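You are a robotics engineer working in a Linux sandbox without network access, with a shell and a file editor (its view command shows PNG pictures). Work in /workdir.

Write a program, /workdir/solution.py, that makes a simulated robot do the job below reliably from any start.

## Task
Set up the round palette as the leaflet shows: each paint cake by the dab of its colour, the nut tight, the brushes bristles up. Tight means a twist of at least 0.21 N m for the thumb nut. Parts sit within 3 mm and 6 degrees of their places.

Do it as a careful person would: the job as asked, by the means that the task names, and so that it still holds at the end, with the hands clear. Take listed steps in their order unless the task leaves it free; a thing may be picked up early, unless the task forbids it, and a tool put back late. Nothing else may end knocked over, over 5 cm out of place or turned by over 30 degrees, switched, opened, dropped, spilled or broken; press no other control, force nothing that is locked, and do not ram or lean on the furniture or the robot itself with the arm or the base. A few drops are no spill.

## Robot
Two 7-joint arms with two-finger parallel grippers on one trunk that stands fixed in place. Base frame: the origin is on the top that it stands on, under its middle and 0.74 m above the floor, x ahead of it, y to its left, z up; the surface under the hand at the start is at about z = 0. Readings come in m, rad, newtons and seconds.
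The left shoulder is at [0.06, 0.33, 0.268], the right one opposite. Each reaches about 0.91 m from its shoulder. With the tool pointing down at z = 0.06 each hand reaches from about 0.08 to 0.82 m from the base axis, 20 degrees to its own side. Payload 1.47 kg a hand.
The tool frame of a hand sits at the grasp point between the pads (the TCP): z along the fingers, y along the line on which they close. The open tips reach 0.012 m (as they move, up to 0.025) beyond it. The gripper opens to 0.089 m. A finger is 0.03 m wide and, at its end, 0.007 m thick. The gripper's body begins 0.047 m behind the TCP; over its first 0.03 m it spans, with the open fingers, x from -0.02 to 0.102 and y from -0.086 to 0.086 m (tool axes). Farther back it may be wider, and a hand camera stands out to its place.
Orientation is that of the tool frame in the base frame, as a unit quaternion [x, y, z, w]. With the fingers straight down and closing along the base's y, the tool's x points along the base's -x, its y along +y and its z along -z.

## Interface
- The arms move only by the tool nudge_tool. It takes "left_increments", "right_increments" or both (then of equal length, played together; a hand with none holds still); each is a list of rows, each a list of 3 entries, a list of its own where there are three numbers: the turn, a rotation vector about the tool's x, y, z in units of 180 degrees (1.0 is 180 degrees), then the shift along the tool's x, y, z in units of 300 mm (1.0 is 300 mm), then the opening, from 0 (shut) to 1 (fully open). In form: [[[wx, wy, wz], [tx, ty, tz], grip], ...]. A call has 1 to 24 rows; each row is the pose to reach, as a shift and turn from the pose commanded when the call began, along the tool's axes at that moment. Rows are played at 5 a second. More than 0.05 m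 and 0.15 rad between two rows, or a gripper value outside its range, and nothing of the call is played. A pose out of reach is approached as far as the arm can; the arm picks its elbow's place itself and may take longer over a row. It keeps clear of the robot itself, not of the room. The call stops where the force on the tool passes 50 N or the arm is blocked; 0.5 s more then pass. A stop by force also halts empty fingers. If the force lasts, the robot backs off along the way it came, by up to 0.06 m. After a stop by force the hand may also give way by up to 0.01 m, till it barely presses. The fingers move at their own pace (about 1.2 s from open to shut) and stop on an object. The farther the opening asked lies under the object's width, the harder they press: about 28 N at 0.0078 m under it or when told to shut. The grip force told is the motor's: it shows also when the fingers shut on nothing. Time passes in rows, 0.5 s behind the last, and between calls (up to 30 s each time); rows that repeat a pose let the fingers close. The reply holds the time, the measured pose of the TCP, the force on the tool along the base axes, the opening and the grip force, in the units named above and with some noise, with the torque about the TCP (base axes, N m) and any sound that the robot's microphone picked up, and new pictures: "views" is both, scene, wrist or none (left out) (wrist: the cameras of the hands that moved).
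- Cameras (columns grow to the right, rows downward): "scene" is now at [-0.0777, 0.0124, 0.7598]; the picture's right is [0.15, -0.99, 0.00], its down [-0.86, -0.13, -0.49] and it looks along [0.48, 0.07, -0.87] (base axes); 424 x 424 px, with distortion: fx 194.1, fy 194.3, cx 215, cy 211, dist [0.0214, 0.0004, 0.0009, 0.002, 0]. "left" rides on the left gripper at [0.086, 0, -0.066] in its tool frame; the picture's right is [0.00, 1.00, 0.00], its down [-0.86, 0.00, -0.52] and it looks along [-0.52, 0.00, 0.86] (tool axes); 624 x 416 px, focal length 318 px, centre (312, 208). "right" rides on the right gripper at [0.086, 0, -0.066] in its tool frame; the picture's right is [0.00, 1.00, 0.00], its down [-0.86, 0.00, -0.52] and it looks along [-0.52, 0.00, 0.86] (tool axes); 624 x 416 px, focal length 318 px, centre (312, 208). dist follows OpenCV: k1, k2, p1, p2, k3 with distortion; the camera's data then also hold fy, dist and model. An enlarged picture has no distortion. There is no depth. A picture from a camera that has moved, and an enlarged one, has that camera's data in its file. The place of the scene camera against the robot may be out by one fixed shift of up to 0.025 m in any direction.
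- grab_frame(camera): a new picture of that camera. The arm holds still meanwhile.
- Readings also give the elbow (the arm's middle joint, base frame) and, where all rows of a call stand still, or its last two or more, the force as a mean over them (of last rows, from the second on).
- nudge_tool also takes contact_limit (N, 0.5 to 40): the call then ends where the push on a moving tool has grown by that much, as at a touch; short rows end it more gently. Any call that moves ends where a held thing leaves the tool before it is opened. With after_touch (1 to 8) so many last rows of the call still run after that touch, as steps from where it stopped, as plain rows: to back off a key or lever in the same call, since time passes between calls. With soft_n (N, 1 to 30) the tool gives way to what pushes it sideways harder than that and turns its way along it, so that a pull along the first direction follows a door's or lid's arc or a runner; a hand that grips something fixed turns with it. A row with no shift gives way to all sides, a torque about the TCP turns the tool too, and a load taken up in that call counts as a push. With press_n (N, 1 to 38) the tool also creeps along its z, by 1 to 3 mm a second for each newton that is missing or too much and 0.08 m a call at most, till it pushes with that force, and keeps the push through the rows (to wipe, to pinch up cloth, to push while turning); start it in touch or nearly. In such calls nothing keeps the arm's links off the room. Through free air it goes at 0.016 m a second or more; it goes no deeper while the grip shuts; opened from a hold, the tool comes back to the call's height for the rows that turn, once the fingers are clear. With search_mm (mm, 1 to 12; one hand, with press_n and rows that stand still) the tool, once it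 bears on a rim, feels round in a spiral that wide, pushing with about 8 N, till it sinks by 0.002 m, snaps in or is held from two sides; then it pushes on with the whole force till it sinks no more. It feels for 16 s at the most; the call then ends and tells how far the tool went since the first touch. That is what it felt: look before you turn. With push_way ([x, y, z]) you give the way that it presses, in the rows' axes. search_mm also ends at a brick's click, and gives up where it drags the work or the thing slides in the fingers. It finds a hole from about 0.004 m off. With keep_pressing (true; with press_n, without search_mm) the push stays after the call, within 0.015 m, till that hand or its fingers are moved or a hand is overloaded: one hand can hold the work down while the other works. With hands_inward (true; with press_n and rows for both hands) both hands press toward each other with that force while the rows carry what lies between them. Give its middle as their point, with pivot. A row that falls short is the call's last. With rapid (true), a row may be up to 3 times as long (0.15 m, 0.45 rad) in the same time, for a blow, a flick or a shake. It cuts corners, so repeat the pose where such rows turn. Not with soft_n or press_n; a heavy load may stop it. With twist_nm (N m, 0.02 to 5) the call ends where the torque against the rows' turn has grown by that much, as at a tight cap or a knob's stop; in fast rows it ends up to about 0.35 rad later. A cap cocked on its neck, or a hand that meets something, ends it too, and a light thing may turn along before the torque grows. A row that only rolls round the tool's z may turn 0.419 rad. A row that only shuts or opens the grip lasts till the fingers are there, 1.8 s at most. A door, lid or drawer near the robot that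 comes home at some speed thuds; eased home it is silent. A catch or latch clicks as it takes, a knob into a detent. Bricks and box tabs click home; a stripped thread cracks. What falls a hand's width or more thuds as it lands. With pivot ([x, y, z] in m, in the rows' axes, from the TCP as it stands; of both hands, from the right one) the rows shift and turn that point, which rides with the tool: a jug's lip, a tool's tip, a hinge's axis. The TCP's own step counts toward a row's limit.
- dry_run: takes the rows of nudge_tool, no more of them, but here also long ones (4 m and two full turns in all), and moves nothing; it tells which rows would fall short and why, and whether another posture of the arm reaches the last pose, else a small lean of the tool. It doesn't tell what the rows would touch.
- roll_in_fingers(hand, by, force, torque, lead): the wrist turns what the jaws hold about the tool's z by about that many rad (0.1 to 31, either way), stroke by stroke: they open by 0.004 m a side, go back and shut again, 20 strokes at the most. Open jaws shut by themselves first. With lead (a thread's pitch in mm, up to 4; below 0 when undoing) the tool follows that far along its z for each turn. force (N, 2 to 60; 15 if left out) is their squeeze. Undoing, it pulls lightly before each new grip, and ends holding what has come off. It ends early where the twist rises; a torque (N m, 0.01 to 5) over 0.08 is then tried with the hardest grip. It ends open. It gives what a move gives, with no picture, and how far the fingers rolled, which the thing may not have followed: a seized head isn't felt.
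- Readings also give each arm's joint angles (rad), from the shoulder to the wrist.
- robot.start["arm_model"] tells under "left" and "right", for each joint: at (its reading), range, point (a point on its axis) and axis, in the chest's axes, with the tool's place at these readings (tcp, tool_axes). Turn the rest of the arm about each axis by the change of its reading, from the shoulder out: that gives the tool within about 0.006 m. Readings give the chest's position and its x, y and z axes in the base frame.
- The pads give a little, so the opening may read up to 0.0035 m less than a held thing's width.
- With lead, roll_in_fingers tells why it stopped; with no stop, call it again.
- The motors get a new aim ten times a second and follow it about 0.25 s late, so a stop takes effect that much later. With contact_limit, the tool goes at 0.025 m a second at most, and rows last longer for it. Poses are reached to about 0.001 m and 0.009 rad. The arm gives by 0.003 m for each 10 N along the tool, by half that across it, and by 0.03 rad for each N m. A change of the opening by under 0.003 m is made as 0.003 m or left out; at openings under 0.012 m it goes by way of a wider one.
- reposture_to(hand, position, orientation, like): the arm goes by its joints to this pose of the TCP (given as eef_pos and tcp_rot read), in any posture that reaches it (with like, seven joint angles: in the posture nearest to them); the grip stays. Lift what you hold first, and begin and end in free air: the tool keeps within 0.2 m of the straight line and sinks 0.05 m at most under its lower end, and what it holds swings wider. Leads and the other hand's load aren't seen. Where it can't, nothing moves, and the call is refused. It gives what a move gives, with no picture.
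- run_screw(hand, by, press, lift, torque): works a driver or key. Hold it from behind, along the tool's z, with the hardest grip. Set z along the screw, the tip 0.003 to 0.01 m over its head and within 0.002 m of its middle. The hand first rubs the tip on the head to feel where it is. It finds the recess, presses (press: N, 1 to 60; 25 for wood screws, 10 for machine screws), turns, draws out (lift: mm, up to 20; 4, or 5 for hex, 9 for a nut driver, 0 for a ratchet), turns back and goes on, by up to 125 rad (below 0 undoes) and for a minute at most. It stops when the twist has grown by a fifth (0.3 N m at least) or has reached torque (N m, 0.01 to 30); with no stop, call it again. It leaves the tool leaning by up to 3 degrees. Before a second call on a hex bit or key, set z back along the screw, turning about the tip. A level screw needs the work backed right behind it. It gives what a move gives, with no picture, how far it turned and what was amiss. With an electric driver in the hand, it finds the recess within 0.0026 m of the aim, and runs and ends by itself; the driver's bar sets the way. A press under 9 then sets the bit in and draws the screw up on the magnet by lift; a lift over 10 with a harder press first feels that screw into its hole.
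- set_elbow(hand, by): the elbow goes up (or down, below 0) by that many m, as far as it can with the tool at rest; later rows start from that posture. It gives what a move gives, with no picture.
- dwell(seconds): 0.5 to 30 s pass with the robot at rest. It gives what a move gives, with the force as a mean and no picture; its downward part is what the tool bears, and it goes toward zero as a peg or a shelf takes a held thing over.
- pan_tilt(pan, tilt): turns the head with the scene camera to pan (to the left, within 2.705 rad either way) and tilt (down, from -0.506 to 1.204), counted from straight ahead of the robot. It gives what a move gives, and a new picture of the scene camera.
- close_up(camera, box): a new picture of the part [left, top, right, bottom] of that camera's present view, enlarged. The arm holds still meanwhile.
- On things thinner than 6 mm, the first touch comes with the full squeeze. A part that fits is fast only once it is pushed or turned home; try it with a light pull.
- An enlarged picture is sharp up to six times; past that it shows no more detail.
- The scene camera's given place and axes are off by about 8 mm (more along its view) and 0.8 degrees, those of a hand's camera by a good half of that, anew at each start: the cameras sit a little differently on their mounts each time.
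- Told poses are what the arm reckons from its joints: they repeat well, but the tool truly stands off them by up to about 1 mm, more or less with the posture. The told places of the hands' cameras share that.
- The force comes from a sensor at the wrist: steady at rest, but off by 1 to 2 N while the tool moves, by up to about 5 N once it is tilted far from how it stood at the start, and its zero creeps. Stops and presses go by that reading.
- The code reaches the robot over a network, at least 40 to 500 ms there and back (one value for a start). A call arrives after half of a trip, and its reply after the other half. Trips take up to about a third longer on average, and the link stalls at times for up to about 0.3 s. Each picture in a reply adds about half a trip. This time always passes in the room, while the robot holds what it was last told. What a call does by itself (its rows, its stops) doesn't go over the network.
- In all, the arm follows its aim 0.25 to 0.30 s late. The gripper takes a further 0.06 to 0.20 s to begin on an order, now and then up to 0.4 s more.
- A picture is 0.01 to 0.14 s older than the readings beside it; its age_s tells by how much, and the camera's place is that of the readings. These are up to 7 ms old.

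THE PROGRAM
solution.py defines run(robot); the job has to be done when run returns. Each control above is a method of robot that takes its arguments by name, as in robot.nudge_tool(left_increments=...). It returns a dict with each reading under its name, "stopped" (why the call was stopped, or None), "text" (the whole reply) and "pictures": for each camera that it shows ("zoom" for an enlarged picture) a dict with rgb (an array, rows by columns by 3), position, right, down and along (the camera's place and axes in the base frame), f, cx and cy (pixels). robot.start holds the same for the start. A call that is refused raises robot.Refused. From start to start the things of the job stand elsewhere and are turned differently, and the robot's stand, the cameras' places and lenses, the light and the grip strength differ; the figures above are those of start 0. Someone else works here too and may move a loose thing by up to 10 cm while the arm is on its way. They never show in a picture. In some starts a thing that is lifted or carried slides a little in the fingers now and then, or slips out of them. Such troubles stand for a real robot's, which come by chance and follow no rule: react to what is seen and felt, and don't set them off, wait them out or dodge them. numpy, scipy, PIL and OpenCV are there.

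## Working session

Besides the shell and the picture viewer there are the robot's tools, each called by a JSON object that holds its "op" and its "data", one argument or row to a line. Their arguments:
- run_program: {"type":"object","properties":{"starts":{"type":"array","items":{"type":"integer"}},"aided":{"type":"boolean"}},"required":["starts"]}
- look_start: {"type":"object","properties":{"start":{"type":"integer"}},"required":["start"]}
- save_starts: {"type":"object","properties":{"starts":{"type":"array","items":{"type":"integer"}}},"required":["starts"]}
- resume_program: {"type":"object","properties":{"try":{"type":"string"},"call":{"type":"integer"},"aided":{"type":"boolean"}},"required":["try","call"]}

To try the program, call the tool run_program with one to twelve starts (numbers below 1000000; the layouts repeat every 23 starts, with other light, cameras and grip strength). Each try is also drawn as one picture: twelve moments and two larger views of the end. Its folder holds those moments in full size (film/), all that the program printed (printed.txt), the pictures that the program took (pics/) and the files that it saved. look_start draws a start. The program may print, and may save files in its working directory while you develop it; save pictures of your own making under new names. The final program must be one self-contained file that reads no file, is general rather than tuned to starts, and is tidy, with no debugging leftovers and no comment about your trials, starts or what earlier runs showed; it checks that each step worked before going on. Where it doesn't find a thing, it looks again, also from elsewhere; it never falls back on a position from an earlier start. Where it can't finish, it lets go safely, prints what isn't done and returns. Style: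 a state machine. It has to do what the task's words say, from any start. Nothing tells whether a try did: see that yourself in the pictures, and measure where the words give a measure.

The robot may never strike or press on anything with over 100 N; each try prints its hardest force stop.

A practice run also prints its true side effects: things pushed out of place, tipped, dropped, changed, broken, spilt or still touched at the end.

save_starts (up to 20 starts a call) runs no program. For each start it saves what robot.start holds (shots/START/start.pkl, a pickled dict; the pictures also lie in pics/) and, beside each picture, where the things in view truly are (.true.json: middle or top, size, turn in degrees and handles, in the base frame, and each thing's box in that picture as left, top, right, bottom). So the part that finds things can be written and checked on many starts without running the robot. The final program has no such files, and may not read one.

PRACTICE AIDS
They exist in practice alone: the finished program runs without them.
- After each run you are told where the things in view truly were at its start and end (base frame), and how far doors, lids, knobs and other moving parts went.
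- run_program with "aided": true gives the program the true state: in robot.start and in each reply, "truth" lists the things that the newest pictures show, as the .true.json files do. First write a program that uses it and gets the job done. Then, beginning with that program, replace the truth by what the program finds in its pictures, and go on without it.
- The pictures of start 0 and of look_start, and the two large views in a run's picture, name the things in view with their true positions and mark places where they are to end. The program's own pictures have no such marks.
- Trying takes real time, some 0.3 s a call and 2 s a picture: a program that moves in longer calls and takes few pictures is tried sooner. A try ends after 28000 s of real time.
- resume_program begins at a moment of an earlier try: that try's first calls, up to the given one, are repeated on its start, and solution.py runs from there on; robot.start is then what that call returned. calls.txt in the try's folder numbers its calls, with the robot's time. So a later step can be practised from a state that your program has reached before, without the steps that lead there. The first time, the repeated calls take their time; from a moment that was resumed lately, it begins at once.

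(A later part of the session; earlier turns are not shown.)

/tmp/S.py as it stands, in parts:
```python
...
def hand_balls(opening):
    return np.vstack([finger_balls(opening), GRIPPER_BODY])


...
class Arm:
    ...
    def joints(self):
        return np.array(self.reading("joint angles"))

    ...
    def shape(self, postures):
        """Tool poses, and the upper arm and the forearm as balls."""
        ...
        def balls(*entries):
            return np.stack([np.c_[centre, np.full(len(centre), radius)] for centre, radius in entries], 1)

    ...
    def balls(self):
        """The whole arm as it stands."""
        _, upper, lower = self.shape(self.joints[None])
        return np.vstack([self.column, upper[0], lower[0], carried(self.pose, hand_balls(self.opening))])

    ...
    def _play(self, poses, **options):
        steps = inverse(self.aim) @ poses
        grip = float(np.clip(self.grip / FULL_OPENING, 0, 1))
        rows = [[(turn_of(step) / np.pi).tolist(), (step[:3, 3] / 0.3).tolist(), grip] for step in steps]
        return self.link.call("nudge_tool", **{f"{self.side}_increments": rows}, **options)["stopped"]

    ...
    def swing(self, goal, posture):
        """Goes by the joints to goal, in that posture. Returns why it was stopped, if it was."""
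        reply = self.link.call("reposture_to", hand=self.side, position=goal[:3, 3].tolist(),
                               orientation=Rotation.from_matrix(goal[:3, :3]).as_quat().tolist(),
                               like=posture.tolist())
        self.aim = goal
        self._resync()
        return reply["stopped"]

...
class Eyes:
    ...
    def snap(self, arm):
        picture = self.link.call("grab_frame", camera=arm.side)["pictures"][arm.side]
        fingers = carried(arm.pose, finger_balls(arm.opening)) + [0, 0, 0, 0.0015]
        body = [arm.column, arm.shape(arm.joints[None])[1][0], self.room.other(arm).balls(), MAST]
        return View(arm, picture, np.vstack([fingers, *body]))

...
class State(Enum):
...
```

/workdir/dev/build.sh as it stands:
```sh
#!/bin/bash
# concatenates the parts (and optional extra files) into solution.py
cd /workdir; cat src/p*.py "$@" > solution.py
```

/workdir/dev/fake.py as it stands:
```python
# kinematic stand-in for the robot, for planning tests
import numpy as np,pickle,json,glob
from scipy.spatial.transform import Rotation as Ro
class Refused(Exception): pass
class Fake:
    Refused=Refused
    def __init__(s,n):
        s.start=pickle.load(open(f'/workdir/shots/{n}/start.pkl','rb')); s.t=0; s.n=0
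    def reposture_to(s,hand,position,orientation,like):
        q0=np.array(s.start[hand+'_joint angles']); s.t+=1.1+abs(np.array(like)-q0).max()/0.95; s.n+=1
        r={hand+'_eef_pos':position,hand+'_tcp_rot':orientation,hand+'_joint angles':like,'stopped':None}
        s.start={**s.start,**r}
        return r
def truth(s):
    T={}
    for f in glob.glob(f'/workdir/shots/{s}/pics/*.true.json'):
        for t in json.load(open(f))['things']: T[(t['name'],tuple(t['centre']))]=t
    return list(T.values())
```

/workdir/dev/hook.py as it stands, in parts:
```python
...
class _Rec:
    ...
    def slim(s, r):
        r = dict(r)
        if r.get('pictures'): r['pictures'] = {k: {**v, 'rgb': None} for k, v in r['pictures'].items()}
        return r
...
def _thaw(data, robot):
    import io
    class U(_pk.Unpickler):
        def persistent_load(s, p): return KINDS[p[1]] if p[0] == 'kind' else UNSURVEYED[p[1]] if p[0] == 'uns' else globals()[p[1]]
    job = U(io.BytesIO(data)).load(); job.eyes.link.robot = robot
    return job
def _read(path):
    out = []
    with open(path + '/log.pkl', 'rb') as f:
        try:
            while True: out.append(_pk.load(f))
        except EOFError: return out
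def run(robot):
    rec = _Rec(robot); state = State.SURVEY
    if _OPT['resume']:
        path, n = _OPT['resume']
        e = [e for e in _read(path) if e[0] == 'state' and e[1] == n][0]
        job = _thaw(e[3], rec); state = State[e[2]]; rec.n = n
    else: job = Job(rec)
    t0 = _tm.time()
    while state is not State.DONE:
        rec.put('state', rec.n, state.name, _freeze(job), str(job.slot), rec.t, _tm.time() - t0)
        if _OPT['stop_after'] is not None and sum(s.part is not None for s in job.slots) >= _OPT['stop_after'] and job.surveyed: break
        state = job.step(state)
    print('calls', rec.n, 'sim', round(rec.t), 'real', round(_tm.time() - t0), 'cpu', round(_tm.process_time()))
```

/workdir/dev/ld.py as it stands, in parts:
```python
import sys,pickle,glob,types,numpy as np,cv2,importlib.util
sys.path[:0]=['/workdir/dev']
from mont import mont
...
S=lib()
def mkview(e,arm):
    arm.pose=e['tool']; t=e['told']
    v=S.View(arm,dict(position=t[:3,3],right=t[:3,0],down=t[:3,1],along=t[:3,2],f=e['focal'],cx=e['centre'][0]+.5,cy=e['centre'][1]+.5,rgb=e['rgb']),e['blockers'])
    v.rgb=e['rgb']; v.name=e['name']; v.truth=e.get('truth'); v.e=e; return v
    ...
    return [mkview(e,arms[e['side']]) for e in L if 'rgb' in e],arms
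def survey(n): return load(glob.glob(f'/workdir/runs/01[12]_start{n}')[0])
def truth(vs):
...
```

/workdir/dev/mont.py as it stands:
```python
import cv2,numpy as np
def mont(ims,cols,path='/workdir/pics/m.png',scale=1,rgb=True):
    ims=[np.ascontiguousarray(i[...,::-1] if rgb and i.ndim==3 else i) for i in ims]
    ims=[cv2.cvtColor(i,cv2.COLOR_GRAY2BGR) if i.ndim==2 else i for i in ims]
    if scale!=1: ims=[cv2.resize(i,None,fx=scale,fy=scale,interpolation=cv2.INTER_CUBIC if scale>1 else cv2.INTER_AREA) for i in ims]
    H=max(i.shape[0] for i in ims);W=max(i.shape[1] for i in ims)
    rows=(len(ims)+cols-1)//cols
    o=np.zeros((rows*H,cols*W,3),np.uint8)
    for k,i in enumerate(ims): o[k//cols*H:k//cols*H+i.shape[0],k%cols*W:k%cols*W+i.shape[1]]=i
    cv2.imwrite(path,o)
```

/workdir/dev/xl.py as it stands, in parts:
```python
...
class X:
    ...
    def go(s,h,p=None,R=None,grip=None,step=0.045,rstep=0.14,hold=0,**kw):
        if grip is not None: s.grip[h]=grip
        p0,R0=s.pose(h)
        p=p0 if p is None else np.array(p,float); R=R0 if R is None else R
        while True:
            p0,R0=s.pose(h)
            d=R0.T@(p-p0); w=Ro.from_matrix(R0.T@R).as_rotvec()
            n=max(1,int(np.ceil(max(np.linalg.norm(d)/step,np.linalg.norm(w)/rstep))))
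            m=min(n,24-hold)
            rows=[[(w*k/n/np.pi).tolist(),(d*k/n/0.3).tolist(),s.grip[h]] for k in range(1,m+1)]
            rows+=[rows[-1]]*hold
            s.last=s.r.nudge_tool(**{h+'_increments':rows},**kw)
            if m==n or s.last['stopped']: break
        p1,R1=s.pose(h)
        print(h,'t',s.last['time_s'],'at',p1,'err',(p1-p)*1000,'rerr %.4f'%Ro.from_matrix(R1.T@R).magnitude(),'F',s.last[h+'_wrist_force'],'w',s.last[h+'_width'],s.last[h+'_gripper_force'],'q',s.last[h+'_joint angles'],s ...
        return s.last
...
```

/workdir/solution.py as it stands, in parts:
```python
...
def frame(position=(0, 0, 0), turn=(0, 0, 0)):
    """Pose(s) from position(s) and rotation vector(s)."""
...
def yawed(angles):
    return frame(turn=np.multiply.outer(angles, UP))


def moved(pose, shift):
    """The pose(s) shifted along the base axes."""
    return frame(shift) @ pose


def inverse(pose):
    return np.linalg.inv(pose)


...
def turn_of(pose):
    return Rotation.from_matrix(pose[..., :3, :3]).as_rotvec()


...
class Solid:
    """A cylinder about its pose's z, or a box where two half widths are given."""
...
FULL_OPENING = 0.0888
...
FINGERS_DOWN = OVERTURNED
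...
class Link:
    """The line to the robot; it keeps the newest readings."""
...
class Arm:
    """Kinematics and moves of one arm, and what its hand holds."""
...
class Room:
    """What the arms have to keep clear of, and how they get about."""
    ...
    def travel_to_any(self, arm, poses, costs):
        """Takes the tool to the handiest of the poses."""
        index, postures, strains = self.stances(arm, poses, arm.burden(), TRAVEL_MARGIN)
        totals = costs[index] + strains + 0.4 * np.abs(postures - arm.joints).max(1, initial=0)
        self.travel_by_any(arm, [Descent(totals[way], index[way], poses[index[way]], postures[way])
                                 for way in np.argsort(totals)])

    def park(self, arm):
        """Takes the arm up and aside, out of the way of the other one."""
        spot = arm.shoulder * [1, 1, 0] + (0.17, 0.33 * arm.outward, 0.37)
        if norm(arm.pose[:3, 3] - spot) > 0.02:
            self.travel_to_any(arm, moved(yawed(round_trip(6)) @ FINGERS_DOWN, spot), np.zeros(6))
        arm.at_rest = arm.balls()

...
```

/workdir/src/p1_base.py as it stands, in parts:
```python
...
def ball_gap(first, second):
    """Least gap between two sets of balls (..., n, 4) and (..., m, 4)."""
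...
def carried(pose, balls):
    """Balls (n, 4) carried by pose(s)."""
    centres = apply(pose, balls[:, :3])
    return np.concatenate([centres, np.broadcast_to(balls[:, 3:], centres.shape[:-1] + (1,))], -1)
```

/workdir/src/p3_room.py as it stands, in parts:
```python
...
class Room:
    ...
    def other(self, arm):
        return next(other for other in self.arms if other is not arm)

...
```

```bash
cd /workdir; cat > dev/lg.py <<'E'
# log tools: python3 dev/lg.py RUN [from [to]]
import sys; sys.path[:0]=['/workdir/dev']
from ld import *
import re
exec(open('/workdir/dev/hook.py').read().split('def run(robot)')[0],S.__dict__)
def path(r): return r if r.startswith('/') else '/workdir/runs/'+r
def read(r): return S._read(path(r))
def withpics(r,n,rep):
    rep=dict(rep)
    if rep.get('pictures'):
        rep['pictures']={k:{**v,'rgb':cv2.imread(f'{path(r)}/pics/{n:03d}_{k}.png')[...,::-1]} for k,v in rep['pictures'].items()}
    return rep
class Replay:
    class Refused(Exception): pass
    def __init__(s,r,L,n):
        s.r=r; s.q=[e for e in L if e[0] in('call','refused') and e[1]>n]; s.start=L[0][1]
    def __getattr__(s,name):
        def call(**kw):
            e=s.q.pop(0); assert e[2]==name,(e[1],e[2],name)
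            s.n=e[1]
            if e[0]=='refused': raise s.Refused(e[4])
            return withpics(s.r,e[1],e[4])
        return call
def job_at(r,n,L=None,name=None):
    L=L or read(r); e=[e for e in L if e[0]=='state' and e[1]<=n and name in(None,e[2])][-1]
    return S._thaw(e[3],Replay(r,L,e[1])),S.State[e[2]]
def view_at(r,n,L=None):
    """the job as it stood at the picture of call n, and that view"""
    L=L or read(r); e=[e for e in L if e[0]=='state' and e[1]<n][-1]
    job=S._thaw(e[3],None); link=job.eyes.link
    for c in L:
        if c[0]=='call' and e[1]<c[1]<n: link.readings.update(c[4])
    link.robot=Replay(r,L,n-1); side=link.robot.q[0][3]['camera']
    v=job.eyes.snap([a for a in job.room.arms if a.side==side][0]); v.truth=link.readings.get('truth'); return job,v
def show(r,a=0,b=10**9):
    for e in read(r):
        if e[0]=='start' or not a<=e[1]<=b: continue
        if e[0]=='state': print(f'-- {e[2]} {e[4]} t={e[5]:.0f}')
        elif e[0]=='refused': print(e[1],e[2],'REFUSED',e[4][:150])
        else:
            kw,rep=e[3],e[4]; h=kw.get('hand') or kw.get('camera') or ('left' if 'left_increments' in kw else 'right')
            if e[2]=='grab_frame': print(e[1],'pic',h); continue
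            rows=kw.get(h+'_increments'); o={k:(np.round(v,3).tolist()) for k,v in kw.items() if k not in('hand','position','orientation','like',h+'_increments')}
            print(e[1],e[2][:5],h[0],f'{len(rows)}r g{rows[-1][2]*88.8:.1f}' if rows else '',o or '',np.round(np.array(rep[h+'_eef_pos'])*1000,1).tolist(),'F',rep[h+'_wrist_force'],'w',rep[h+'_width'],rep[h+'_gripper_force'],re.sub(r'\(.*?hand\)','',rep['stopped'] or '')[:70])
if __name__=='__main__': show(sys.argv[1],*map(int,sys.argv[2:]))
E
python3 dev/lg.py 013_start3 | awk '/-- CHOOSE/{c++} c>=1' | head -95 | cut -c1-190
```

```text
-- CHOOSE None t=64
-- APPROACH pink paint cake t=64
48 nudge r 1r g52.0  [393.7, 210.7, 215.6] F [-0.5, -0.3, 0.3] w 0.0517 0.1 
49 repos r   [145.0, 22.4, 147.2] F [-0.2, -0.1, 0.0] w 0.0517 0.1 
50 pic right
-- GRASP pink paint cake t=84
51 nudge r 2r g52.0  [145.0, 23.5, 92.2] F [-0.3, -0.6, -0.1] w 0.0517 0.0 
52 nudge r 2r g52.0 {'contact_limit': 5} [145.6, 23.2, 31.8] F [-0.4, 0.0, 0.1] w 0.0517 0.0 
53 nudge r 1r g30.0  [145.5, 23.3, 31.9] F [-0.2, -0.4, 0.0] w 0.038 22.1 
54 nudge r 6r g30.0  [145.2, 23.4, 147.6] F [0.0, -0.2, -0.3] w 0.038 22.1 
-- CARRY pink paint cake t=92
55 repos r   [347.4, 80.4, 147.0] F [-0.5, 0.0, -0.3] w 0.038 22.2 
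-- ALIGN pink paint cake t=95
56 pic right
57 nudge r 5r g30.0  [346.8, 80.3, 63.8] F [-0.3, -0.2, -0.4] w 0.038 22.1 
58 pic right
-- INSERT pink paint cake t=97
59 nudge r 1r g30.0  [345.6, 81.8, 59.4] F [-0.8, -0.6, -0.3] w 0.038 21.9 
60 nudge r 2r g30.0 {'contact_limit': 8} [346.8, 80.5, 45.3] F [1.5, -1.9, 0.7] w 0.038 21.7 
-- RELEASE pink paint cake t=99
61 nudge r 1r g47.0  [345.6, 81.2, 45.3] F [-0.5, -0.5, 0.0] w 0.0468 0.1 
62 nudge r 6r g47.0  [345.6, 80.9, 150.1] F [0.3, -0.4, -0.2] w 0.0468 0.0 
-- VERIFY pink paint cake t=102
63 pic right
-- CHOOSE pink paint cake t=102
-- APPROACH red paint cake t=102
64 repos r   [489.8, -115.7, 216.9] F [-0.2, 0.2, -0.2] w 0.0468 0.0 
65 repos r   [228.5, -659.9, 370.1] F [-0.2, -0.4, -0.4] w 0.0468 0.0 
66 nudge l 1r g52.0  [230.7, 660.0, 370.0] F [-0.1, -0.1, 0.1] w 0.0521 0.1 
67 repos l   [499.3, 246.8, 277.1] F [-0.2, -0.1, 0.2] w 0.0521 0.0 
68 repos l   [137.3, -155.6, 147.1] F [-0.1, -0.1, 0.3] w 0.0521 0.1 
69 pic left
-- GRASP red paint cake t=114
70 nudge l 2r g52.0  [136.3, -155.8, 92.1] F [-0.2, -0.2, 0.2] w 0.0521 0.1 
71 nudge l 2r g52.0 {'contact_limit': 5} [136.6, -155.4, 32.5] F [-0.2, -0.1, 0.3] w 0.0521 0.1 
72 nudge l 1r g30.0  [136.6, -155.3, 32.5] F [-0.1, -0.1, 0.4] w 0.0376 21.6 
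73 nudge l 6r g30.0  [136.4, -154.6, 148.1] F [0.0, -0.2, -0.1] w 0.0376 21.6 
-- CARRY red paint cake t=123
74 repos l   [395.3, 94.1, 147.6] F [-0.1, -0.1, -0.2] w 0.0376 21.8 
-- ALIGN red paint cake t=126
75 pic left
76 nudge l 5r g30.0  [397.4, 93.1, 65.3] F [-0.2, -0.4, -0.2] w 0.0376 21.0 
77 pic left
-- INSERT red paint cake t=129
78 nudge l 1r g30.0  [397.5, 93.1, 61.2] F [-0.2, -0.3, -0.2] w 0.0376 21.9 
79 nudge l 2r g30.0 {'contact_limit': 8} [397.1, 93.0, 51.3] F [0.1, 0.1, 0.8] w 0.0376 21.5 stopped in row 2 : the force on the tool changed by as much as was ask
-- RELEASE red paint cake t=132
80 nudge l 1r g47.0  [397.1, 93.0, 51.2] F [0.1, -0.2, 0.1] w 0.0468 0.1 
81 nudge l 6r g47.0  [397.1, 93.0, 151.6] F [-0.1, -0.1, 0.0] w 0.0468 0.1 
-- VERIFY red paint cake t=135
82 pic left
-- CHOOSE red paint cake t=135
-- APPROACH orange paint cake t=135
83 repos l   [460.6, 407.5, 277.7] F [-0.2, -0.2, 0.1] w 0.0468 0.0 
84 repos l   [231.2, 659.2, 370.1] F [0.0, -0.2, 0.3] w 0.0468 0.1 
85 nudge r 1r g52.0  [230.0, -659.5, 369.8] F [-0.6, -0.2, 0.0] w 0.0517 0.2 
86 repos r   [599.6, -181.9, 338.8] F [-0.5, -1.2, -0.2] w 0.0517 0.1 
87 reposture_to REFUSED it found no way there; nothing moved
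88 repos r   [161.9, 357.8, 149.9] F [-0.4, 0.7, 0.6] w 0.0517 0.1 
89 pic right
-- GRASP orange paint cake t=146
90 nudge r 2r g52.0  [163.2, 356.1, 108.3] F [-0.4, 0.2, 0.5] w 0.0517 0.0 
91 nudge r 3r g52.0 {'contact_limit': 5} [162.4, 357.8, 109.4] F [-0.4, -0.1, 0.5] w 0.0517 0.1 
92 nudge r 1r g30.0  [162.5, 357.8, 109.2] F [-0.2, 0.0, 0.3] w 0.0296 0.1 
-- RECOVER orange paint cake t=151
93 nudge r 1r g47.0  [162.5, 357.8, 109.2] F [-0.3, 0.0, 0.6] w 0.0468 0.0 
94 nudge r 2r g47.0  [163.3, 357.6, 141.5] F [-0.4, 0.1, 0.3] w 0.0468 0.1 
-- CHOOSE orange paint cake t=153
-- APPROACH orange paint cake t=153
95 nudge r 1r g52.0  [163.3, 357.5, 141.3] F [-0.5, 0.0, 0.2] w 0.0517 0.0 
96 repos r   [146.8, 254.2, 439.7] F [0.1, 0.4, 0.5] w 0.0517 0.0 
97 repos r   [173.9, 353.6, 259.4] F [-0.1, 0.4, 1.3] w 0.0517 0.1 
98 repos r   [174.6, 353.0, 150.3] F [0.5, 0.1, 0.8] w 0.0517 0.0 
99 pic right
-- GRASP orange paint cake t=161
100 nudge r 2r g52.0  [174.6, 354.2, 100.7] F [0.1, 0.7, 1.6] w 0.0517 0.0 
101 nudge r 2r g52.0 {'contact_limit': 5} [174.2, 354.0, 100.6] F [0.0, 0.4, 1.6] w 0.0517 0.0 
102 nudge r 1r g30.0  [174.2, 354.0, 100.6] F [0.0, 0.4, 1.4] w 0.0296 0.1 
-- RECOVER orange paint cake t=165
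103 nudge r 1r g47.0  [174.3, 354.0, 100.5] F [-0.1, 0.6, 1.5] w 0.0468 0.1 
104 nudge r 3r g47.0  [173.7, 354.0, 140.1] F [-0.2, 0.2, 1.1] w 0.0468 0.0 
-- CHOOSE orange paint cake t=167
-- APPROACH orange paint cake t=167
105 nudge r 1r g52.0  [173.9, 354.3, 140.6] F [-0.2, 0.5, 1.5] w 0.0517 0.1 
106 reposture_to REFUSED it found no way there; nothing moved
107 reposture_to REFUSED it found no way there; nothing moved
108 reposture_to REFUSED it found no way there; nothing moved
-- RECOVER orange paint cake t=169
109 nudge r 1r g60.7  [173.9, 354.3, 140.6] F [-0.1, 0.3, 1.3] w 0.0609 0.2 
110 nudge r 1r g60.7  [174.1, 354.2, 160.0] F [-0.2, 0.2, 1.0] w 0.0609 0.1 
-- CHOOSE orange paint cake t=171
-- APPROACH orange paint cake t=171
111 repos r   [586.3, -186.5, 347.1] F [-0.8, 0.3, -0.3] w 0.0609 0.1 
112 repos r   [228.1, -660.2, 370.2] F [-0.7, -0.1, -0.1] w 0.0609 0.1 
113 nudge l 1r g52.0  [229.8, 660.0, 369.7] F [-0.3, -0.3, 0.0] w 0.0517 0.0 Exception ignored on flushing sys.stdout:
BrokenPipeError: [Errno 32] Broken pipe
```

```bash
cd /workdir; cat > /tmp/t4.py <<'E'
import sys; sys.path[:0]=['/workdir/dev']
from lg import *
def gaps(job,arm,q,op):
    room=job.room
    tools,upper,lower=arm.shape(np.array(q)[None]); hand=S.carried(tools,S.hand_balls(op))
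    o=room.other(arm); outer=np.concatenate([hand,lower],1)
    r={}
    for nm,b in(('hand',hand),('low',lower),('up',upper)):
        r[nm+'-mast']=S.ball_gap(b,S.MAST)[0]; r[nm+'-ocol']=S.ball_gap(b,o.column)[0]; r[nm+'-oarm']=S.ball_gap(b,o.balls()[5:])[0]
    r['hand-col']=S.ball_gap(hand,arm.column)[0]; r['low-col']=S.ball_gap(lower,arm.column)[0]; r['out-sh']=S.ball_gap(outer,upper[:,:4])[0]; r['hand-up']=S.ball_gap(hand,upper)[0]
    return ' '.join(f'{k}={v*1000:.0f}' for k,v in sorted(r.items(),key=lambda kv:kv[1])[:3])
seen=set()
for r in sys.argv[1:]:
    L=read(r); job,_=job_at(r,0,L); link=job.eyes.link
    for e in L:
        if e[0]=='call':
            link.readings.update(e[4]); kw=e[3]; h=kw.get('hand') or ('left' if 'left_increments' in kw else 'right')
            arm=job.room.arms[h=='right']; t=e[4]['text']
            first=t.split('\n')[0]
            if 'short' in t or 'reach' in t or 'clear' in t:
                print(r,e[1],'SHORT',gaps(job,arm,arm.joints,arm.opening),arm.joints, '' if first[:60] in seen else first[:400]); seen.add(first[:60])
        if e[0]=='refused':
            kw=e[3]; arm=job.room.arms[kw['hand']=='right']
            way=np.linspace(arm.joints,kw['like'],9)
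            print(r,e[1],'REF',e[4][:40],'from',arm.joints.round(2),'to',np.round(kw['like'],2),'| goal',gaps(job,arm,kw['like'],arm.opening),'| min',min([gaps(job,arm,q,arm.opening) for q in way],key=lambda s:float(s.split()[0].split('=')[1])))
E
python3 /tmp/t4.py 013_start3 013_start1 013_start0 | cut -c1-520 | head -60
```

```text
013_start3 87 REF it found no way there; nothing moved from [ 0.23  0.32  0.18  1.32 -0.29  1.54  0.45] to [ 0.93  1.02  0.82  0.99 -0.4   1.27  1.87] | goal hand-ocol=23 hand-oarm=31 low-oarm=80 | min hand-ocol=23 hand-oarm=31 low-oarm=80
013_start3 90 SHORT hand-ocol=17 hand-oarm=42 up-mast=45 [1.304 1.075 0.056 0.749 0.243 1.4   1.276] time_s: 147.9
013_start3 91 SHORT hand-ocol=17 hand-oarm=41 up-mast=43 [1.306 1.084 0.056 0.73  0.243 1.407 1.279] time_s: 149.6
013_start3 100 SHORT hand-ocol=31 hand-oarm=62 up-mast=110 [ 1.054  1.042  0.173  1.031  0.789  1.285 -1.979] time_s: 162.8
013_start3 101 SHORT hand-ocol=30 hand-oarm=62 up-mast=110 [ 1.056  1.042  0.173  1.033  0.787  1.283 -1.977] time_s: 163.7
013_start3 106 REF it found no way there; nothing moved from [ 1.05  0.98  0.18  1.03  0.78  1.32 -1.93] to [ 1.18  0.71  0.13  1.38  0.61  0.93 -1.56] | goal hand-ocol=20 hand-oarm=22 up-mast=93 | min hand-ocol=20 hand-oarm=25 up-mast=94
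013_start3 107 REF it found no way there; nothing moved from [ 1.05  0.98  0.18  1.03  0.78  1.32 -1.93] to [ 1.18  0.92  0.09  1.    0.55  1.29 -1.77] | goal hand-oarm=18 hand-ocol=25 up-mast=82 | min hand-oarm=18 hand-ocol=25 up-mast=82
013_start3 108 REF it found no way there; nothing moved from [ 1.05  0.98  0.18  1.03  0.78  1.32 -1.93] to [ 1.21  0.59  0.16  1.62  0.63  0.6  -1.28] | goal hand-ocol=12 hand-oarm=27 low-oarm=65 | min hand-ocol=12 hand-oarm=27 low-oarm=65
013_start3 116 SHORT hand-col=31 out-sh=63 hand-up=63 [-0.094 -0.138  0.208  2.742 -0.138  1.424  3.021] time_s: 182.5
013_start3 117 SHORT hand-col=31 out-sh=62 hand-up=62 [-0.094 -0.147  0.208  2.745 -0.138  1.426  3.018] time_s: 183.3
013_start3 122 REF it found no way there; nothing moved from [-0.09 -0.28  0.2   2.71 -0.12  1.58  2.97] to [-0.09 -0.92 -0.66  2.9  -0.14  1.56 -2.42] | goal hand-col=21 out-sh=28 hand-up=28 | min out-sh=21 hand-up=21 hand-col=21
013_start3 123 REF it found no way there; nothing moved from [-0.09 -0.28  0.2   2.71 -0.12  1.58  2.97] to [-0.28 -0.75  0.35  2.87  0.01  1.54  2.74] | goal out-sh=18 hand-up=18 hand-col=25 | min out-sh=18 hand-up=18 hand-col=25
013_start3 124 REF it found no way there; nothing moved from [-0.09 -0.28  0.2   2.71 -0.12  1.58  2.97] to [-0.18 -0.73 -0.35  2.86 -0.04  1.55 -2.78] | goal out-sh=21 hand-up=21 hand-col=28 | min hand-col=21 out-sh=38 hand-up=38
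013_start3 125 REF it found no way there; nothing moved from [-0.09 -0.28  0.2   2.71 -0.12  1.58  2.97] to [-0.36 -0.96  0.65  2.92  0.13  1.55  2.36] | goal hand-col=20 out-sh=26 hand-up=26 | min hand-col=20 out-sh=28 hand-up=28
013_start3 128 SHORT hand-col=10 out-sh=29 hand-up=29 [-0.494 -0.55   0.396  2.923  0.099  1.339  2.904] time_s: 191.8
013_start3 129 SHORT hand-col=11 out-sh=29 hand-up=29 [-0.492 -0.555  0.396  2.923  0.101  1.339  2.902] time_s: 192.6
013_start3 136 REF it found no way there; nothing moved from [ 0.38  0.33 -0.18  1.31  0.02  1.52  0.21] to [1.3  1.08 0.05 0.62 0.25 1.51 1.33] | goal hand-oarm=1 low-oarm=32 hand-ocol=32 | min hand-oarm=1 low-oarm=32 hand-ocol=32
013_start3 137 REF it found no way there; nothing moved from [ 0.38  0.33 -0.18  1.31  0.02  1.52  0.21] to [1.3  0.87 0.05 1.01 0.28 1.23 1.61] | goal hand-oarm=6 low-oarm=22 hand-ocol=24 | min hand-oarm=6 low-oarm=22 hand-ocol=24
013_start3 138 REF it found no way there; nothing moved from [ 0.38  0.33 -0.18  1.31  0.02  1.52  0.21] to [1.32 0.76 0.04 1.23 0.27 1.03 1.94] | goal hand-oarm=-4 low-oarm=11 hand-ocol=15 | min hand-oarm=-4 low-oarm=11 hand-ocol=15
013_start3 142 REF it found no way there; nothing moved from [ 0.38  0.35 -0.18  1.22  0.02  1.58  0.21] to [ 1.17  0.68  0.14  1.43  0.61  0.86 -1.51] | goal hand-oarm=10 hand-ocol=21 low-oarm=51 | min hand-oarm=10 hand-ocol=21 low-oarm=51
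013_start3 148 REF it found no way there; nothing moved from [-0.86 -0.35  0.01  2.36 -1.5   0.23 -0.38] to [-0.63 -0.35  0.02  2.73 -2.99 -1.03 -2.82] | goal out-sh=17 hand-up=17 hand-col=22 | min out-sh=17 hand-up=17 hand-col=22
013_start3 150 REF it found no way there; nothing moved from [-0.35 -0.37  0.01  2.56  0.72 -0.39  1.18] to [ 0.2  -0.38 -0.02  2.76  2.95 -1.03  2.72] | goal out-sh=14 hand-up=14 hand-col=15 | min out-sh=14 hand-up=14 hand-col=15
013_start3 152 REF it found no way there; nothing moved from [-0.47 -0.39 -0.06  2.66 -1.13 -0.71 -0.7 ] to [-0.6  -0.41 -0.12  2.77 -2.98 -1.02 -2.57] | goal hand-col=9 out-sh=21 hand-up=21 | min hand-col=9 out-sh=21 hand-up=21
013_start3 157 REF it found no way there; nothing moved from [-0.34 -0.54 -0.25  2.67 -0.97 -0.11 -1.05] to [-0.05 -0.91 -0.66  2.89 -0.15  1.56 -2.44] | goal hand-col=23 out-sh=29 hand-up=29 | min hand-col=23 out-sh=29 hand-up=29
013_start3 158 REF it found no way there; nothing moved from [-0.34 -0.54 -0.25  2.67 -0.97 -0.11 -1.05] to [-0.25 -0.75  0.35  2.88  0.    1.54  2.72] | goal out-sh=18 hand-up=18 hand-col=25 | min out-sh=18 hand-up=18 hand-col=25
013_start3 159 REF it found no way there; nothing moved from [-0.34 -0.54 -0.25  2.67 -0.97 -0.11 -1.05] to [-0.11 -0.72 -0.39  2.85 -0.06  1.55 -2.78] | goal out-sh=22 hand-up=22 hand-col=30 | min out-sh=22 hand-up=22 hand-col=30
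013_start3 160 REF it found no way there; nothing moved from [-0.34 -0.54 -0.25  2.67 -0.97 -0.11 -1.05] to [-0.32 -0.98  0.65  2.93  0.12  1.55  2.34] | goal hand-col=21 out-sh=26 hand-up=26 | min hand-col=21 out-sh=26 hand-up=26
013_start3 163 SHORT hand-col=11 out-sh=31 hand-up=31 [-0.412 -0.559  0.335  2.927  0.066  1.344  2.906] time_s: 238.1
013_start3 164 SHORT hand-col=10 out-sh=31 hand-up=31 [-0.41  -0.562  0.333  2.929  0.066  1.346  2.906] time_s: 239.0
013_start3 171 SHORT hand-col=30 out-sh=58 hand-up=58 [ 0.    -0.155  0.15   2.751 -0.159  1.431  3.005] time_s: 247.7
013_start3 172 SHORT hand-col=30 out-sh=58 hand-up=58 [ 0.002 -0.159  0.15   2.752 -0.159  1.429  3.005] time_s: 248.6
013_start3 181 SHORT hand-ocol=30 hand-oarm=31 up-mast=114 [ 1.038  1.028  0.204  1.07   0.775  1.243 -1.965] time_s: 265.2
013_start3 182 SHORT hand-ocol=30 hand-oarm=31 up-mast=114 [ 1.038  1.028  0.204  1.07   0.775  1.243 -1.967] time_s: 266.1
013_start3 187 REF it found no way there; nothing moved from [ 1.03  0.96  0.21  1.07  0.76  1.28 -1.92] to [ 1.18  0.66  0.14  1.48  0.62  0.81 -1.47] | goal hand-oarm=11 hand-ocol=20 low-oarm=46 | min hand-oarm=11 hand-ocol=20 low-oarm=46
013_start3 193 SHORT hand-oarm=27 hand-ocol=29 up-mast=118 [ 1.018  0.958  0.232  1.19   0.799  1.148 -1.96 ] time_s: 277.5
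013_start3 194 SHORT hand-oarm=28 hand-ocol=28 up-mast=118 [ 1.018  0.958  0.232  1.192  0.799  1.147 -1.958] time_s: 278.3
013_start3 202 REF it found no way there; nothing moved from [-0.46 -0.35 -0.05  2.36  1.51  0.23  2.45] to [ 0.12 -0.34 -0.06  2.73  2.99 -1.04  2.87] | goal out-sh=15 hand-up=15 hand-col=22 | min out-sh=15 hand-up=15 hand-col=22
013_start3 204 REF it found no way there; nothing moved from [-0.49 -0.37 -0.1   2.57 -0.71 -0.4  -0.11] to [-0.57 -0.4  -0.13  2.77 -2.99 -1.02 -2.6 ] | goal hand-col=11 out-sh=21 hand-up=21 | min hand-col=11 out-sh=21 hand-up=21
013_start3 206 REF it found no way there; nothing moved from [-0.36 -0.38 -0.05  2.62  0.21 -0.55  0.57] to [ 0.04 -0.4   0.13  2.77  2.99 -1.02  2.6 ] | goal hand-col=11 out-sh=21 hand-up=21 | min hand-col=11 out-sh=21 hand-up=21
013_start3 213 SHORT hand-col=29 out-sh=54 hand-up=54 [-0.634 -0.157 -0.091  2.759  0.182  1.426 -3.005] time_s: 308.4
013_start3 214 SHORT hand-col=28 out-sh=53 hand-up=53 [-0.634 -0.162 -0.091  2.763  0.182  1.426 -3.005] time_s: 309.3
013_start3 219 REF it found no way there; nothing moved from [-0.63 -0.29 -0.1   2.73  0.17  1.58 -2.97] to [-0.51 -0.9   0.66  2.89  0.16  1.56  2.46] | goal hand-col=23 out-sh=26 hand-up=26 | min hand-col=21 out-sh=22 hand-up=22
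013_start3 220 REF it found no way there; nothing moved from [-0.63 -0.29 -0.1   2.73  0.17  1.58 -2.97] to [ 0.   -0.89 -0.66  2.88 -0.16  1.56 -2.47] | goal hand-col=23 out-sh=25 hand-up=25 | min hand-col=23 out-sh=25 hand-up=25
013_start3 223 SHORT hand-col=13 out-sh=28 hand-up=28 [-0.531 -0.607  0.518  2.925  0.129  1.36   2.793] time_s: 323.4
013_start3 224 SHORT hand-col=13 out-sh=28 hand-up=28 [-0.531 -0.611  0.517  2.927  0.131  1.36   2.791] time_s: 324.2
013_start1 88 REF it found no way there; nothing moved from [ 0.49 -0.13 -0.21  2.02 -0.11  1.22  0.43] to [ 1.47  0.17 -0.    2.07 -0.    0.9  -1.43] | goal hand-oarm=34 low-mast=57 hand-ocol=60 | min hand-oarm=26 hand-ocol=73 low-mast=103
013_start1 89 REF it found no way there; nothing moved from [ 0.49 -0.13 -0.21  2.02 -0.11  1.22  0.43] to [ 1.47  0.17  0.    2.07 -0.    0.9   1.71] | goal hand-oarm=34 low-mast=57 hand-ocol=60 | min hand-oarm=34 low-mast=57 hand-ocol=60
013_start1 90 REF it found no way there; nothing moved from [ 0.49 -0.13 -0.21  2.02 -0.11  1.22  0.43] to [ 1.47  0.17 -0.    2.07 -0.    0.9   1.01] | goal hand-oarm=30 hand-ocol=48 low-mast=57 | min hand-oarm=30 hand-ocol=48 low-mast=57
013_start1 91 REF it found no way there; nothing moved from [ 0.49 -0.13 -0.21  2.02 -0.11  1.22  0.43] to [ 1.47  0.17 -0.    2.07 -0.    0.9  -2.13] | goal hand-oarm=30 hand-ocol=48 low-mast=57 | min hand-oarm=30 hand-ocol=48 low-mast=57
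013_start1 92 REF it found no way there; nothing moved from [ 0.49 -0.13 -0.21  2.02 -0.11  1.22  0.43] to [ 1.47  0.17 -0.    2.07 -0.    0.9   0.66] | goal hand-oarm=34 low-mast=57 hand-ocol=59 | min hand-oarm=34 low-mast=57 hand-ocol=59
013_start1 93 REF it found no way there; nothing moved from [ 0.49 -0.13 -0.21  2.02 -0.11  1.22  0.43] to [ 1.47  0.17  0.    2.07 -0.    0.9   2.06] | goal hand-oarm=30 low-mast=57 hand-ocol=77 | min hand-oarm=30 low-mast=57 hand-ocol=77
013_start1 133 REF it found no way there; nothing moved from [ 0.54 -0.16 -0.22  2.04 -0.14  1.22  1.58] to [ 1.37  0.15  0.15  2.11 -0.03  0.89  1.91] | goal hand-oarm=29 low-mast=41 hand-ocol=60 | min hand-oarm=29 low-mast=41 hand-ocol=60
013_start1 135 REF it found no way there; nothing moved from [ 0.95 -0.38 -0.01  2.3  -0.09  1.2   0.18] to [ 1.37  0.15  0.15  2.11 -0.03  0.89 -1.23] | goal hand-oarm=30 low-mast=41 hand-ocol=60 | min hand-oarm=29 low-mast=82 hand-ocol=83
013_start1 136 REF it found no way there; nothing moved from [ 0.95 -0.38 -0.01  2.3  -0.09  1.2   0.18] to [ 1.27  0.15  0.26  2.11 -0.05  0.89  1.22] | goal hand-oarm=30 low-mast=43 hand-ocol=51 | min hand-oarm=30 low-mast=43 hand-ocol=51
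013_start1 137 REF it found no way there; nothing moved from [ 0.95 -0.38 -0.01  2.3  -0.09  1.2   0.18] to [ 1.41  0.14  0.11  2.11 -0.02  0.89  0.85] | goal hand-oarm=30 low-mast=40 hand-ocol=62 | min hand-oarm=30 low-mast=40 hand-ocol=62
013_start1 138 REF it found no way there; nothing moved from [ 0.95 -0.38 -0.01  2.3  -0.09  1.2   0.18] to [ 1.41  0.14  0.11  2.11 -0.02  0.89 -2.29] | goal hand-oarm=30 low-mast=40 hand-mast=42 | min hand-oarm=30 low-mast=40 hand-mast=42
013_start1 139 REF it found no way there; nothing moved from [ 0.95 -0.38 -0.01  2.3  -0.09  1.2   0.18] to [ 1.34  0.15  0.19  2.11 -0.04  0.89  1.56] | goal hand-oarm=30 low-mast=42 hand-ocol=50 | min hand-oarm=30 low-mast=42 hand-ocol=50
013_start1 143 REF it found no way there; nothing moved from [ 0.94 -0.39 -0.01  2.25 -0.08  1.26  0.17] to [ 1.43  0.11 -0.02  2.18  0.4   0.83 -1.63] | goal hand-oarm=49 low-mast=71 hand-ocol=73 | min hand-oarm=39 hand-mast=88 low-mast=91
013_start1 144 REF it found no way there; nothing moved from [ 0.94 -0.39 -0.01  2.25 -0.08  1.26  0.17] to [ 1.4   0.17 -0.    2.07  0.36  0.98 -1.94] | goal hand-oarm=35 hand-ocol=56 low-mast=78 | min hand-oarm=35 hand-ocol=56 low-mast=78
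013_start1 145 REF it found no way there; nothing moved from [ 0.94 -0.39 -0.01  2.25 -0.08  1.26  0.17] to [ 1.43  0.24 -0.02  1.97  0.3   1.1  -2.23] | goal hand-oarm=30 hand-ocol=47 low-mast=77 | min hand-oarm=30 hand-ocol=47 low-mast=77
```

```bash
cd /workdir; cat > /tmp/t5.py <<'E'
import sys; sys.path[:0]=['/workdir/dev']
from lg import *
L=read('013_start3')
for e in L:
    if e[0]=='call' and e[1] in(90,100,116,128,193,213):
        t=e[4]['text'].split('\n'); print(e[1],[l for l in t if not re.match(r'(left|right)_|chest|head|time',l)], [k for k in e[4] if not re.match(r'(left|right)_|chest|head|time',k)])
E
python3 /tmp/t5.py | cut -c1-900
```

```text
90 ["right hand out of reach, approached as far as the arm can: row 2 (row 2: the arm would meet the robot's body; short by 0.014 m and 0.0 rad)", "right joints allow a turn about the tool's z of: [0.175, -0.698]"] ['stopped', 'text', 'right hand out of reach, approached as far as the arm can', "right joints allow a turn about the tool's z of", 'truth', 'pictures']
100 ["right hand out of reach, approached as far as the arm can: row 2 (row 2: the arm would meet the robot's body; short by 0.006 m and 0.0 rad)", "right joints allow a turn about the tool's z of: [5.061, -1.222]"] ['stopped', 'text', 'right hand out of reach, approached as far as the arm can', "right joints allow a turn about the tool's z of", 'truth', 'pictures']
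116 ["left hand out of reach, approached as far as the arm can: row 2 (row 2: the arm would meet the robot's body; short by 0.003 m and 0.0 rad)", "left joints allow a turn about the tool's z of: [0.349, 0.0]"] ['stopped', 'text', 'left hand out of reach, approached as far as the arm can', "left joints allow a turn about the tool's z of", 'truth', 'pictures']
128 ["left hand out of reach, approached as far as the arm can: row 2 (row 2: the arm would meet the robot's body; short by 0.003 m and 0.0 rad)", "left joints allow a turn about the tool's z of: [0.0, -0.175]"] ['stopped', 'text', 'left hand out of reach, approached as far as the arm can', "left joints allow a turn about the tool's z of", 'truth', 'pictures']
193 ["right hand out of reach, approached as far as the arm can: row 2 (row 2: the arm would meet the robot's body; short by 0.008 m and 0.0 rad)", "right joints allow a turn about the tool's z of: [0.175, 0.0]"] ['stopped', 'text', 'right hand out of reach, approached as far as the arm can', "right joints allow a turn about the tool's z of", 'truth', 'pictures']
213 ["left hand out of reach, approached as far as the arm can: row 2 (row 2: the arm would meet the robot's body; short by 0.005 m and 0.0 rad)", "left joints allow a turn about the tool's z of: [0.0, -0.349]"] ['stopped', 'text', 'left hand out of reach, approached as far as the arm can', "left joints allow a turn about the tool's z of", 'truth', 'pictures']
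```

View /workdir/runs/013_start3/film.png

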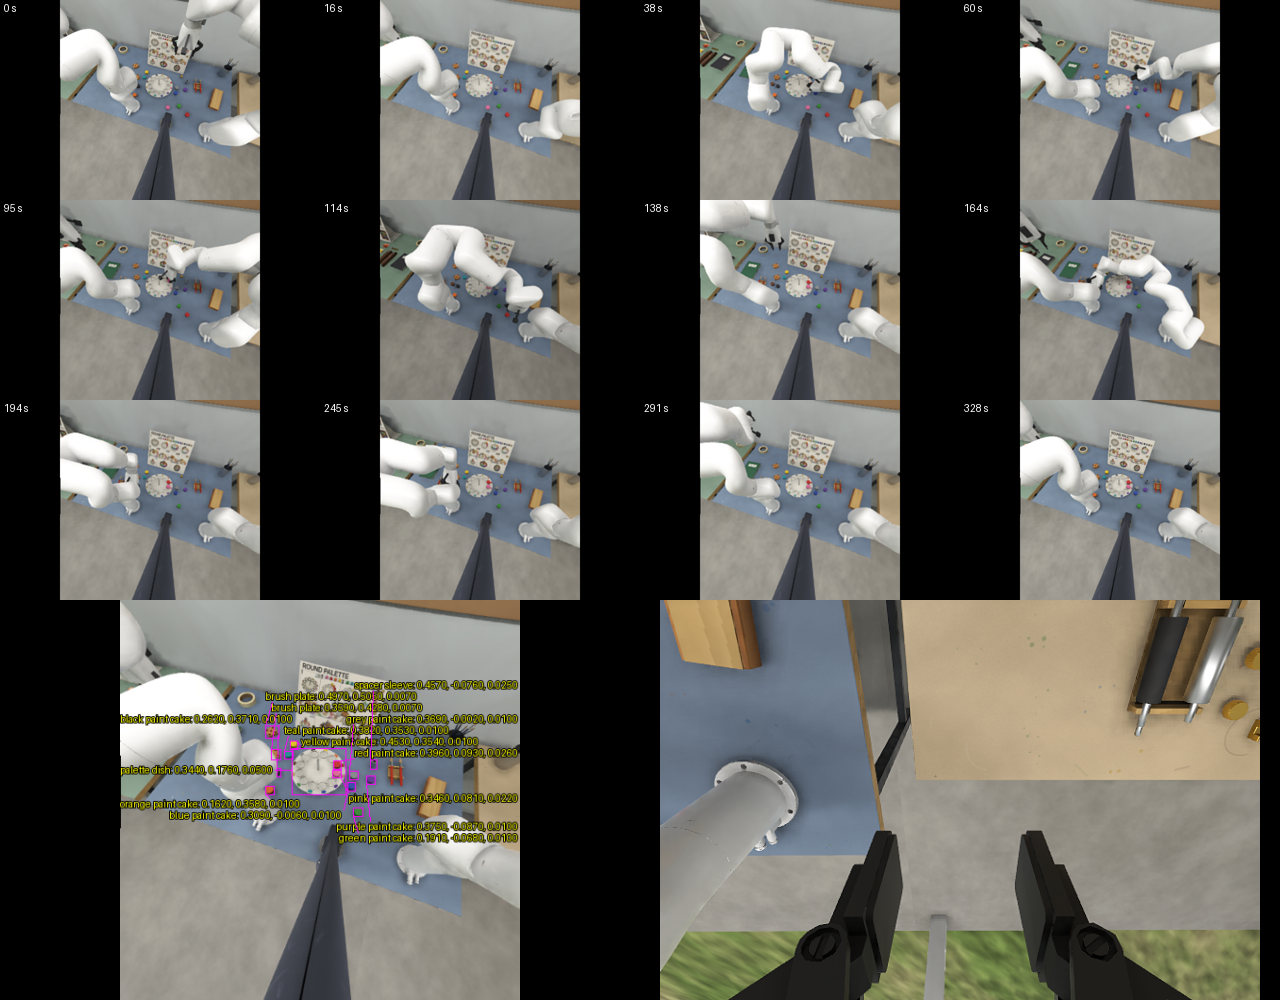

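```bash
cd /workdir; cp solution.py dev/v013.py; cat > dev/probe.py <<'E'


def run(robot):
    import time, pickle, re
    link=Link(robot); arms=[Arm(link,s) for s in('left','right')]; room=Room(arms); L,R=arms
    room.fixtures=[Solid(frame((1.14,0,0)),(0.5,1.5),1.5)]
    room.park(L); room.park(R)
    def dry(arm,poses,op):
        steps=inverse(arm.aim)@poses
        rows=[[(turn_of(s)/np.pi).tolist(),(s[:3,3]/0.3).tolist(),op/FULL_OPENING] for s in steps]
        t=time.time()
        try: r=robot.dry_run(**{arm.side+'_increments':rows})
        except robot.Refused as e: print('REF',e); return
        print(round(time.time()-t,2),{k:v for k,v in r.items() if k!='text' and not re.match(r'(left|right)_|chest|head|time',k)})
    col=np.array([0.06,0.33,0])
    # right arm toward the left column, from in front
    start=moved(yawed(np.pi)@FINGERS_DOWN,(0.3,0.25,0.2))
    room.travel_to_any(R,start[None],np.zeros(1))
    for z in(0.032,0.15):
        dry(R,moved(yawed(np.pi)@FINGERS_DOWN,np.array([(0.3,0.3,z),(0.1,0.33,z)])),0.052)
    dry(R,moved(yawed(np.pi)@FINGERS_DOWN,np.array([(0.3,0.3,0.03),(0.25,0.33,0.03),(0.2,0.33,0.03),(0.18,0.33,0.03),(0.16,0.33,0.03),(0.14,0.33,0.03)])),0.052)
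    dry(R,moved(yawed(np.pi)@FINGERS_DOWN,np.array([(0.3,0.3,0.03)])),0.052)
    dry(R,moved(yawed(0)@FINGERS_DOWN,np.array([(0.3,0.3,0.03)])),0.052)
    dry(R,moved(yawed(0)@FINGERS_DOWN,np.array([(0.17,0.33,0.03)])),0.052)
    dry(R,moved(yawed(np.pi)@FINGERS_DOWN,np.array([(0.17,0.33,0.03)])),0.052)
    dry(L,moved(yawed(0)@FINGERS_DOWN,np.array([(0.17,0.33,0.03)])),0.052)
    dry(L,moved(yawed(0)@FINGERS_DOWN,np.array([(0.22,0.33,0.03)])),0.052)
E
bash dev/build.sh dev/probe.py
```

```text
(no output)
```

{"op": "run_program", "data": {
  "starts": [3]
}}

```text
start 3: the program ran to its end; ended at 10 s after 14 calls; force stops 0; side effects: none; picture: runs/014_start3/film.png
truly, at the start (base frame, m): palette dish middle [0.344, 0.176, 0.05], turned -89.0 degrees; yellow paint cake middle [0.453, 0.354, 0.01], turned -73.0 degrees; orange paint cake middle [0.162, 0.358, 0.01], turned -113.0 degrees; red paint cake middle [0.135, -0.155, 0.01], turned 81.0 degrees; pink paint cake middle [0.145, 0.024, 0.01], turned -45.0 degrees; purple paint cake middle [0.375, -0.087, 0.01], turned -107.0 degrees; blue paint cake middle [0.309, -0.006, 0.01], turned -78.0 degrees; teal paint cake middle [0.382, 0.353, 0.01], turned 180.0 degrees; green paint cake middle [0.191, -0.068, 0.01], turned 19.0 degrees; beige paint cake middle [0.092, 0.424, 0.01], turned -137.0 degrees; brown paint cake middle [0.268, 0.434, 0.01], turned -86.0 degrees; grey paint cake middle [0.369, -0.002, 0.01], turned -101.0 degrees; black paint cake middle [0.262, 0.371, 0.01], turned -116.0 degrees; brush plate middle [0.359, 0.428, 0.007], turned -135.0 degrees; brush plate middle [0.497, 0.505, 0.007], turned 139.0 degrees; spacer sleeve middle [0.457, -0.076,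 0.025], turned -62.0 degrees
truly, at the end (base frame, m): palette dish middle [0.344, 0.176, 0.05], turned -89.0 degrees; yellow paint cake middle [0.453, 0.354, 0.01], turned -73.0 degrees; orange paint cake middle [0.162, 0.358, 0.01], turned -113.0 degrees; red paint cake middle [0.135, -0.155, 0.01], turned 81.0 degrees; pink paint cake middle [0.145, 0.024, 0.01], turned -45.0 degrees; purple paint cake middle [0.375, -0.087, 0.01], turned -107.0 degrees; blue paint cake middle [0.309, -0.006, 0.01], turned -78.0 degrees; teal paint cake middle [0.382, 0.353, 0.01], turned 180.0 degrees; green paint cake middle [0.191, -0.068, 0.01], turned 19.0 degrees; beige paint cake middle [0.092, 0.424, 0.01], turned -137.0 degrees; brown paint cake middle [0.268, 0.434, 0.01], turned -86.0 degrees; grey paint cake middle [0.369, -0.002, 0.01], turned -101.0 degrees; black paint cake middle [0.262, 0.371, 0.01], turned -116.0 degrees; brush plate middle [0.359, 0.428, 0.007], turned -135.0 degrees; brush plate middle [0.497, 0.505, 0.007], turned 139.0 degrees; spacer sleeve middle [0.457, -0.076, 0.025], turned -62.0 degrees
0.39 {'stopped': None, 'right hand would fall short': 'row 2 (row 2: the arm would meet the other arm; short by 0.15 m and 0.0 rad; no clear posture reaches the last pose from here)', 'pictures': {}}
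0.3 {'stopped': None, 'right hand would fall short': 'row 2 (row 2: the arm would meet the other arm; short by 0.192 m and 0.0 rad; no clear posture reaches the last pose from here)', 'pictures': {}}
0.39 {'stopped': None, 'right hand would fall short': "row 3, 4, 5, 6 (row 3: the arm would meet the robot's body; short by 0.04 m and 0.0 rad; no clear posture reaches the last pose from here)", 'pictures': {}}
0.15 {'stopped': None, 'every row is in reach': '', 'pictures': {}}
0.42 {'stopped': None, 'right hand would fall short': 'row 1 (row 1: joint 7 at its end (1 is at the shoulder); short by 0.083 m and 1.484 rad; another posture of the arm reaches the last pose)', 'pictures': {}}
0.45 {'stopped': None, 'right hand would fall short': 'row 1 (row 1: the arm would meet the other arm; short by 0.104 m and 1.431 rad; no clear posture reaches the last pose from here; it does with the tool turned by [0.367, 0.367, 0.0] rad about the base axes)', 'pictures': {}}
0.26 {'stopped': None, 'right hand would fall short': 'row 1 (row 1: the arm would meet the other arm; short by 0.212 m and 0.0 rad; no clear posture reaches the last pose from here)', 'pictures': {}}
0.46 {'stopped': None, 'left hand would fall short': 'row 1 (row 1: joint 2, 4 at its end (1 is at the shoulder); short by 0.098 m and 0.628 rad; no clear posture reaches the last pose from here; it does with the tool turned by [0.0, 0.262, 0.0] rad about the base axes)', 'pictures': {}}
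0.5 {'stopped': None, 'left hand would fall short': 'row 1 (row 1: joint 2, 4 at its end (1 is at the shoulder); short by 0.039 m and 0.262 rad; no clear posture reaches the last pose from here; it does with the tool turned by [-0.192, -0.192, 0.0] rad about the base axes)', 'pictures': {}}
```

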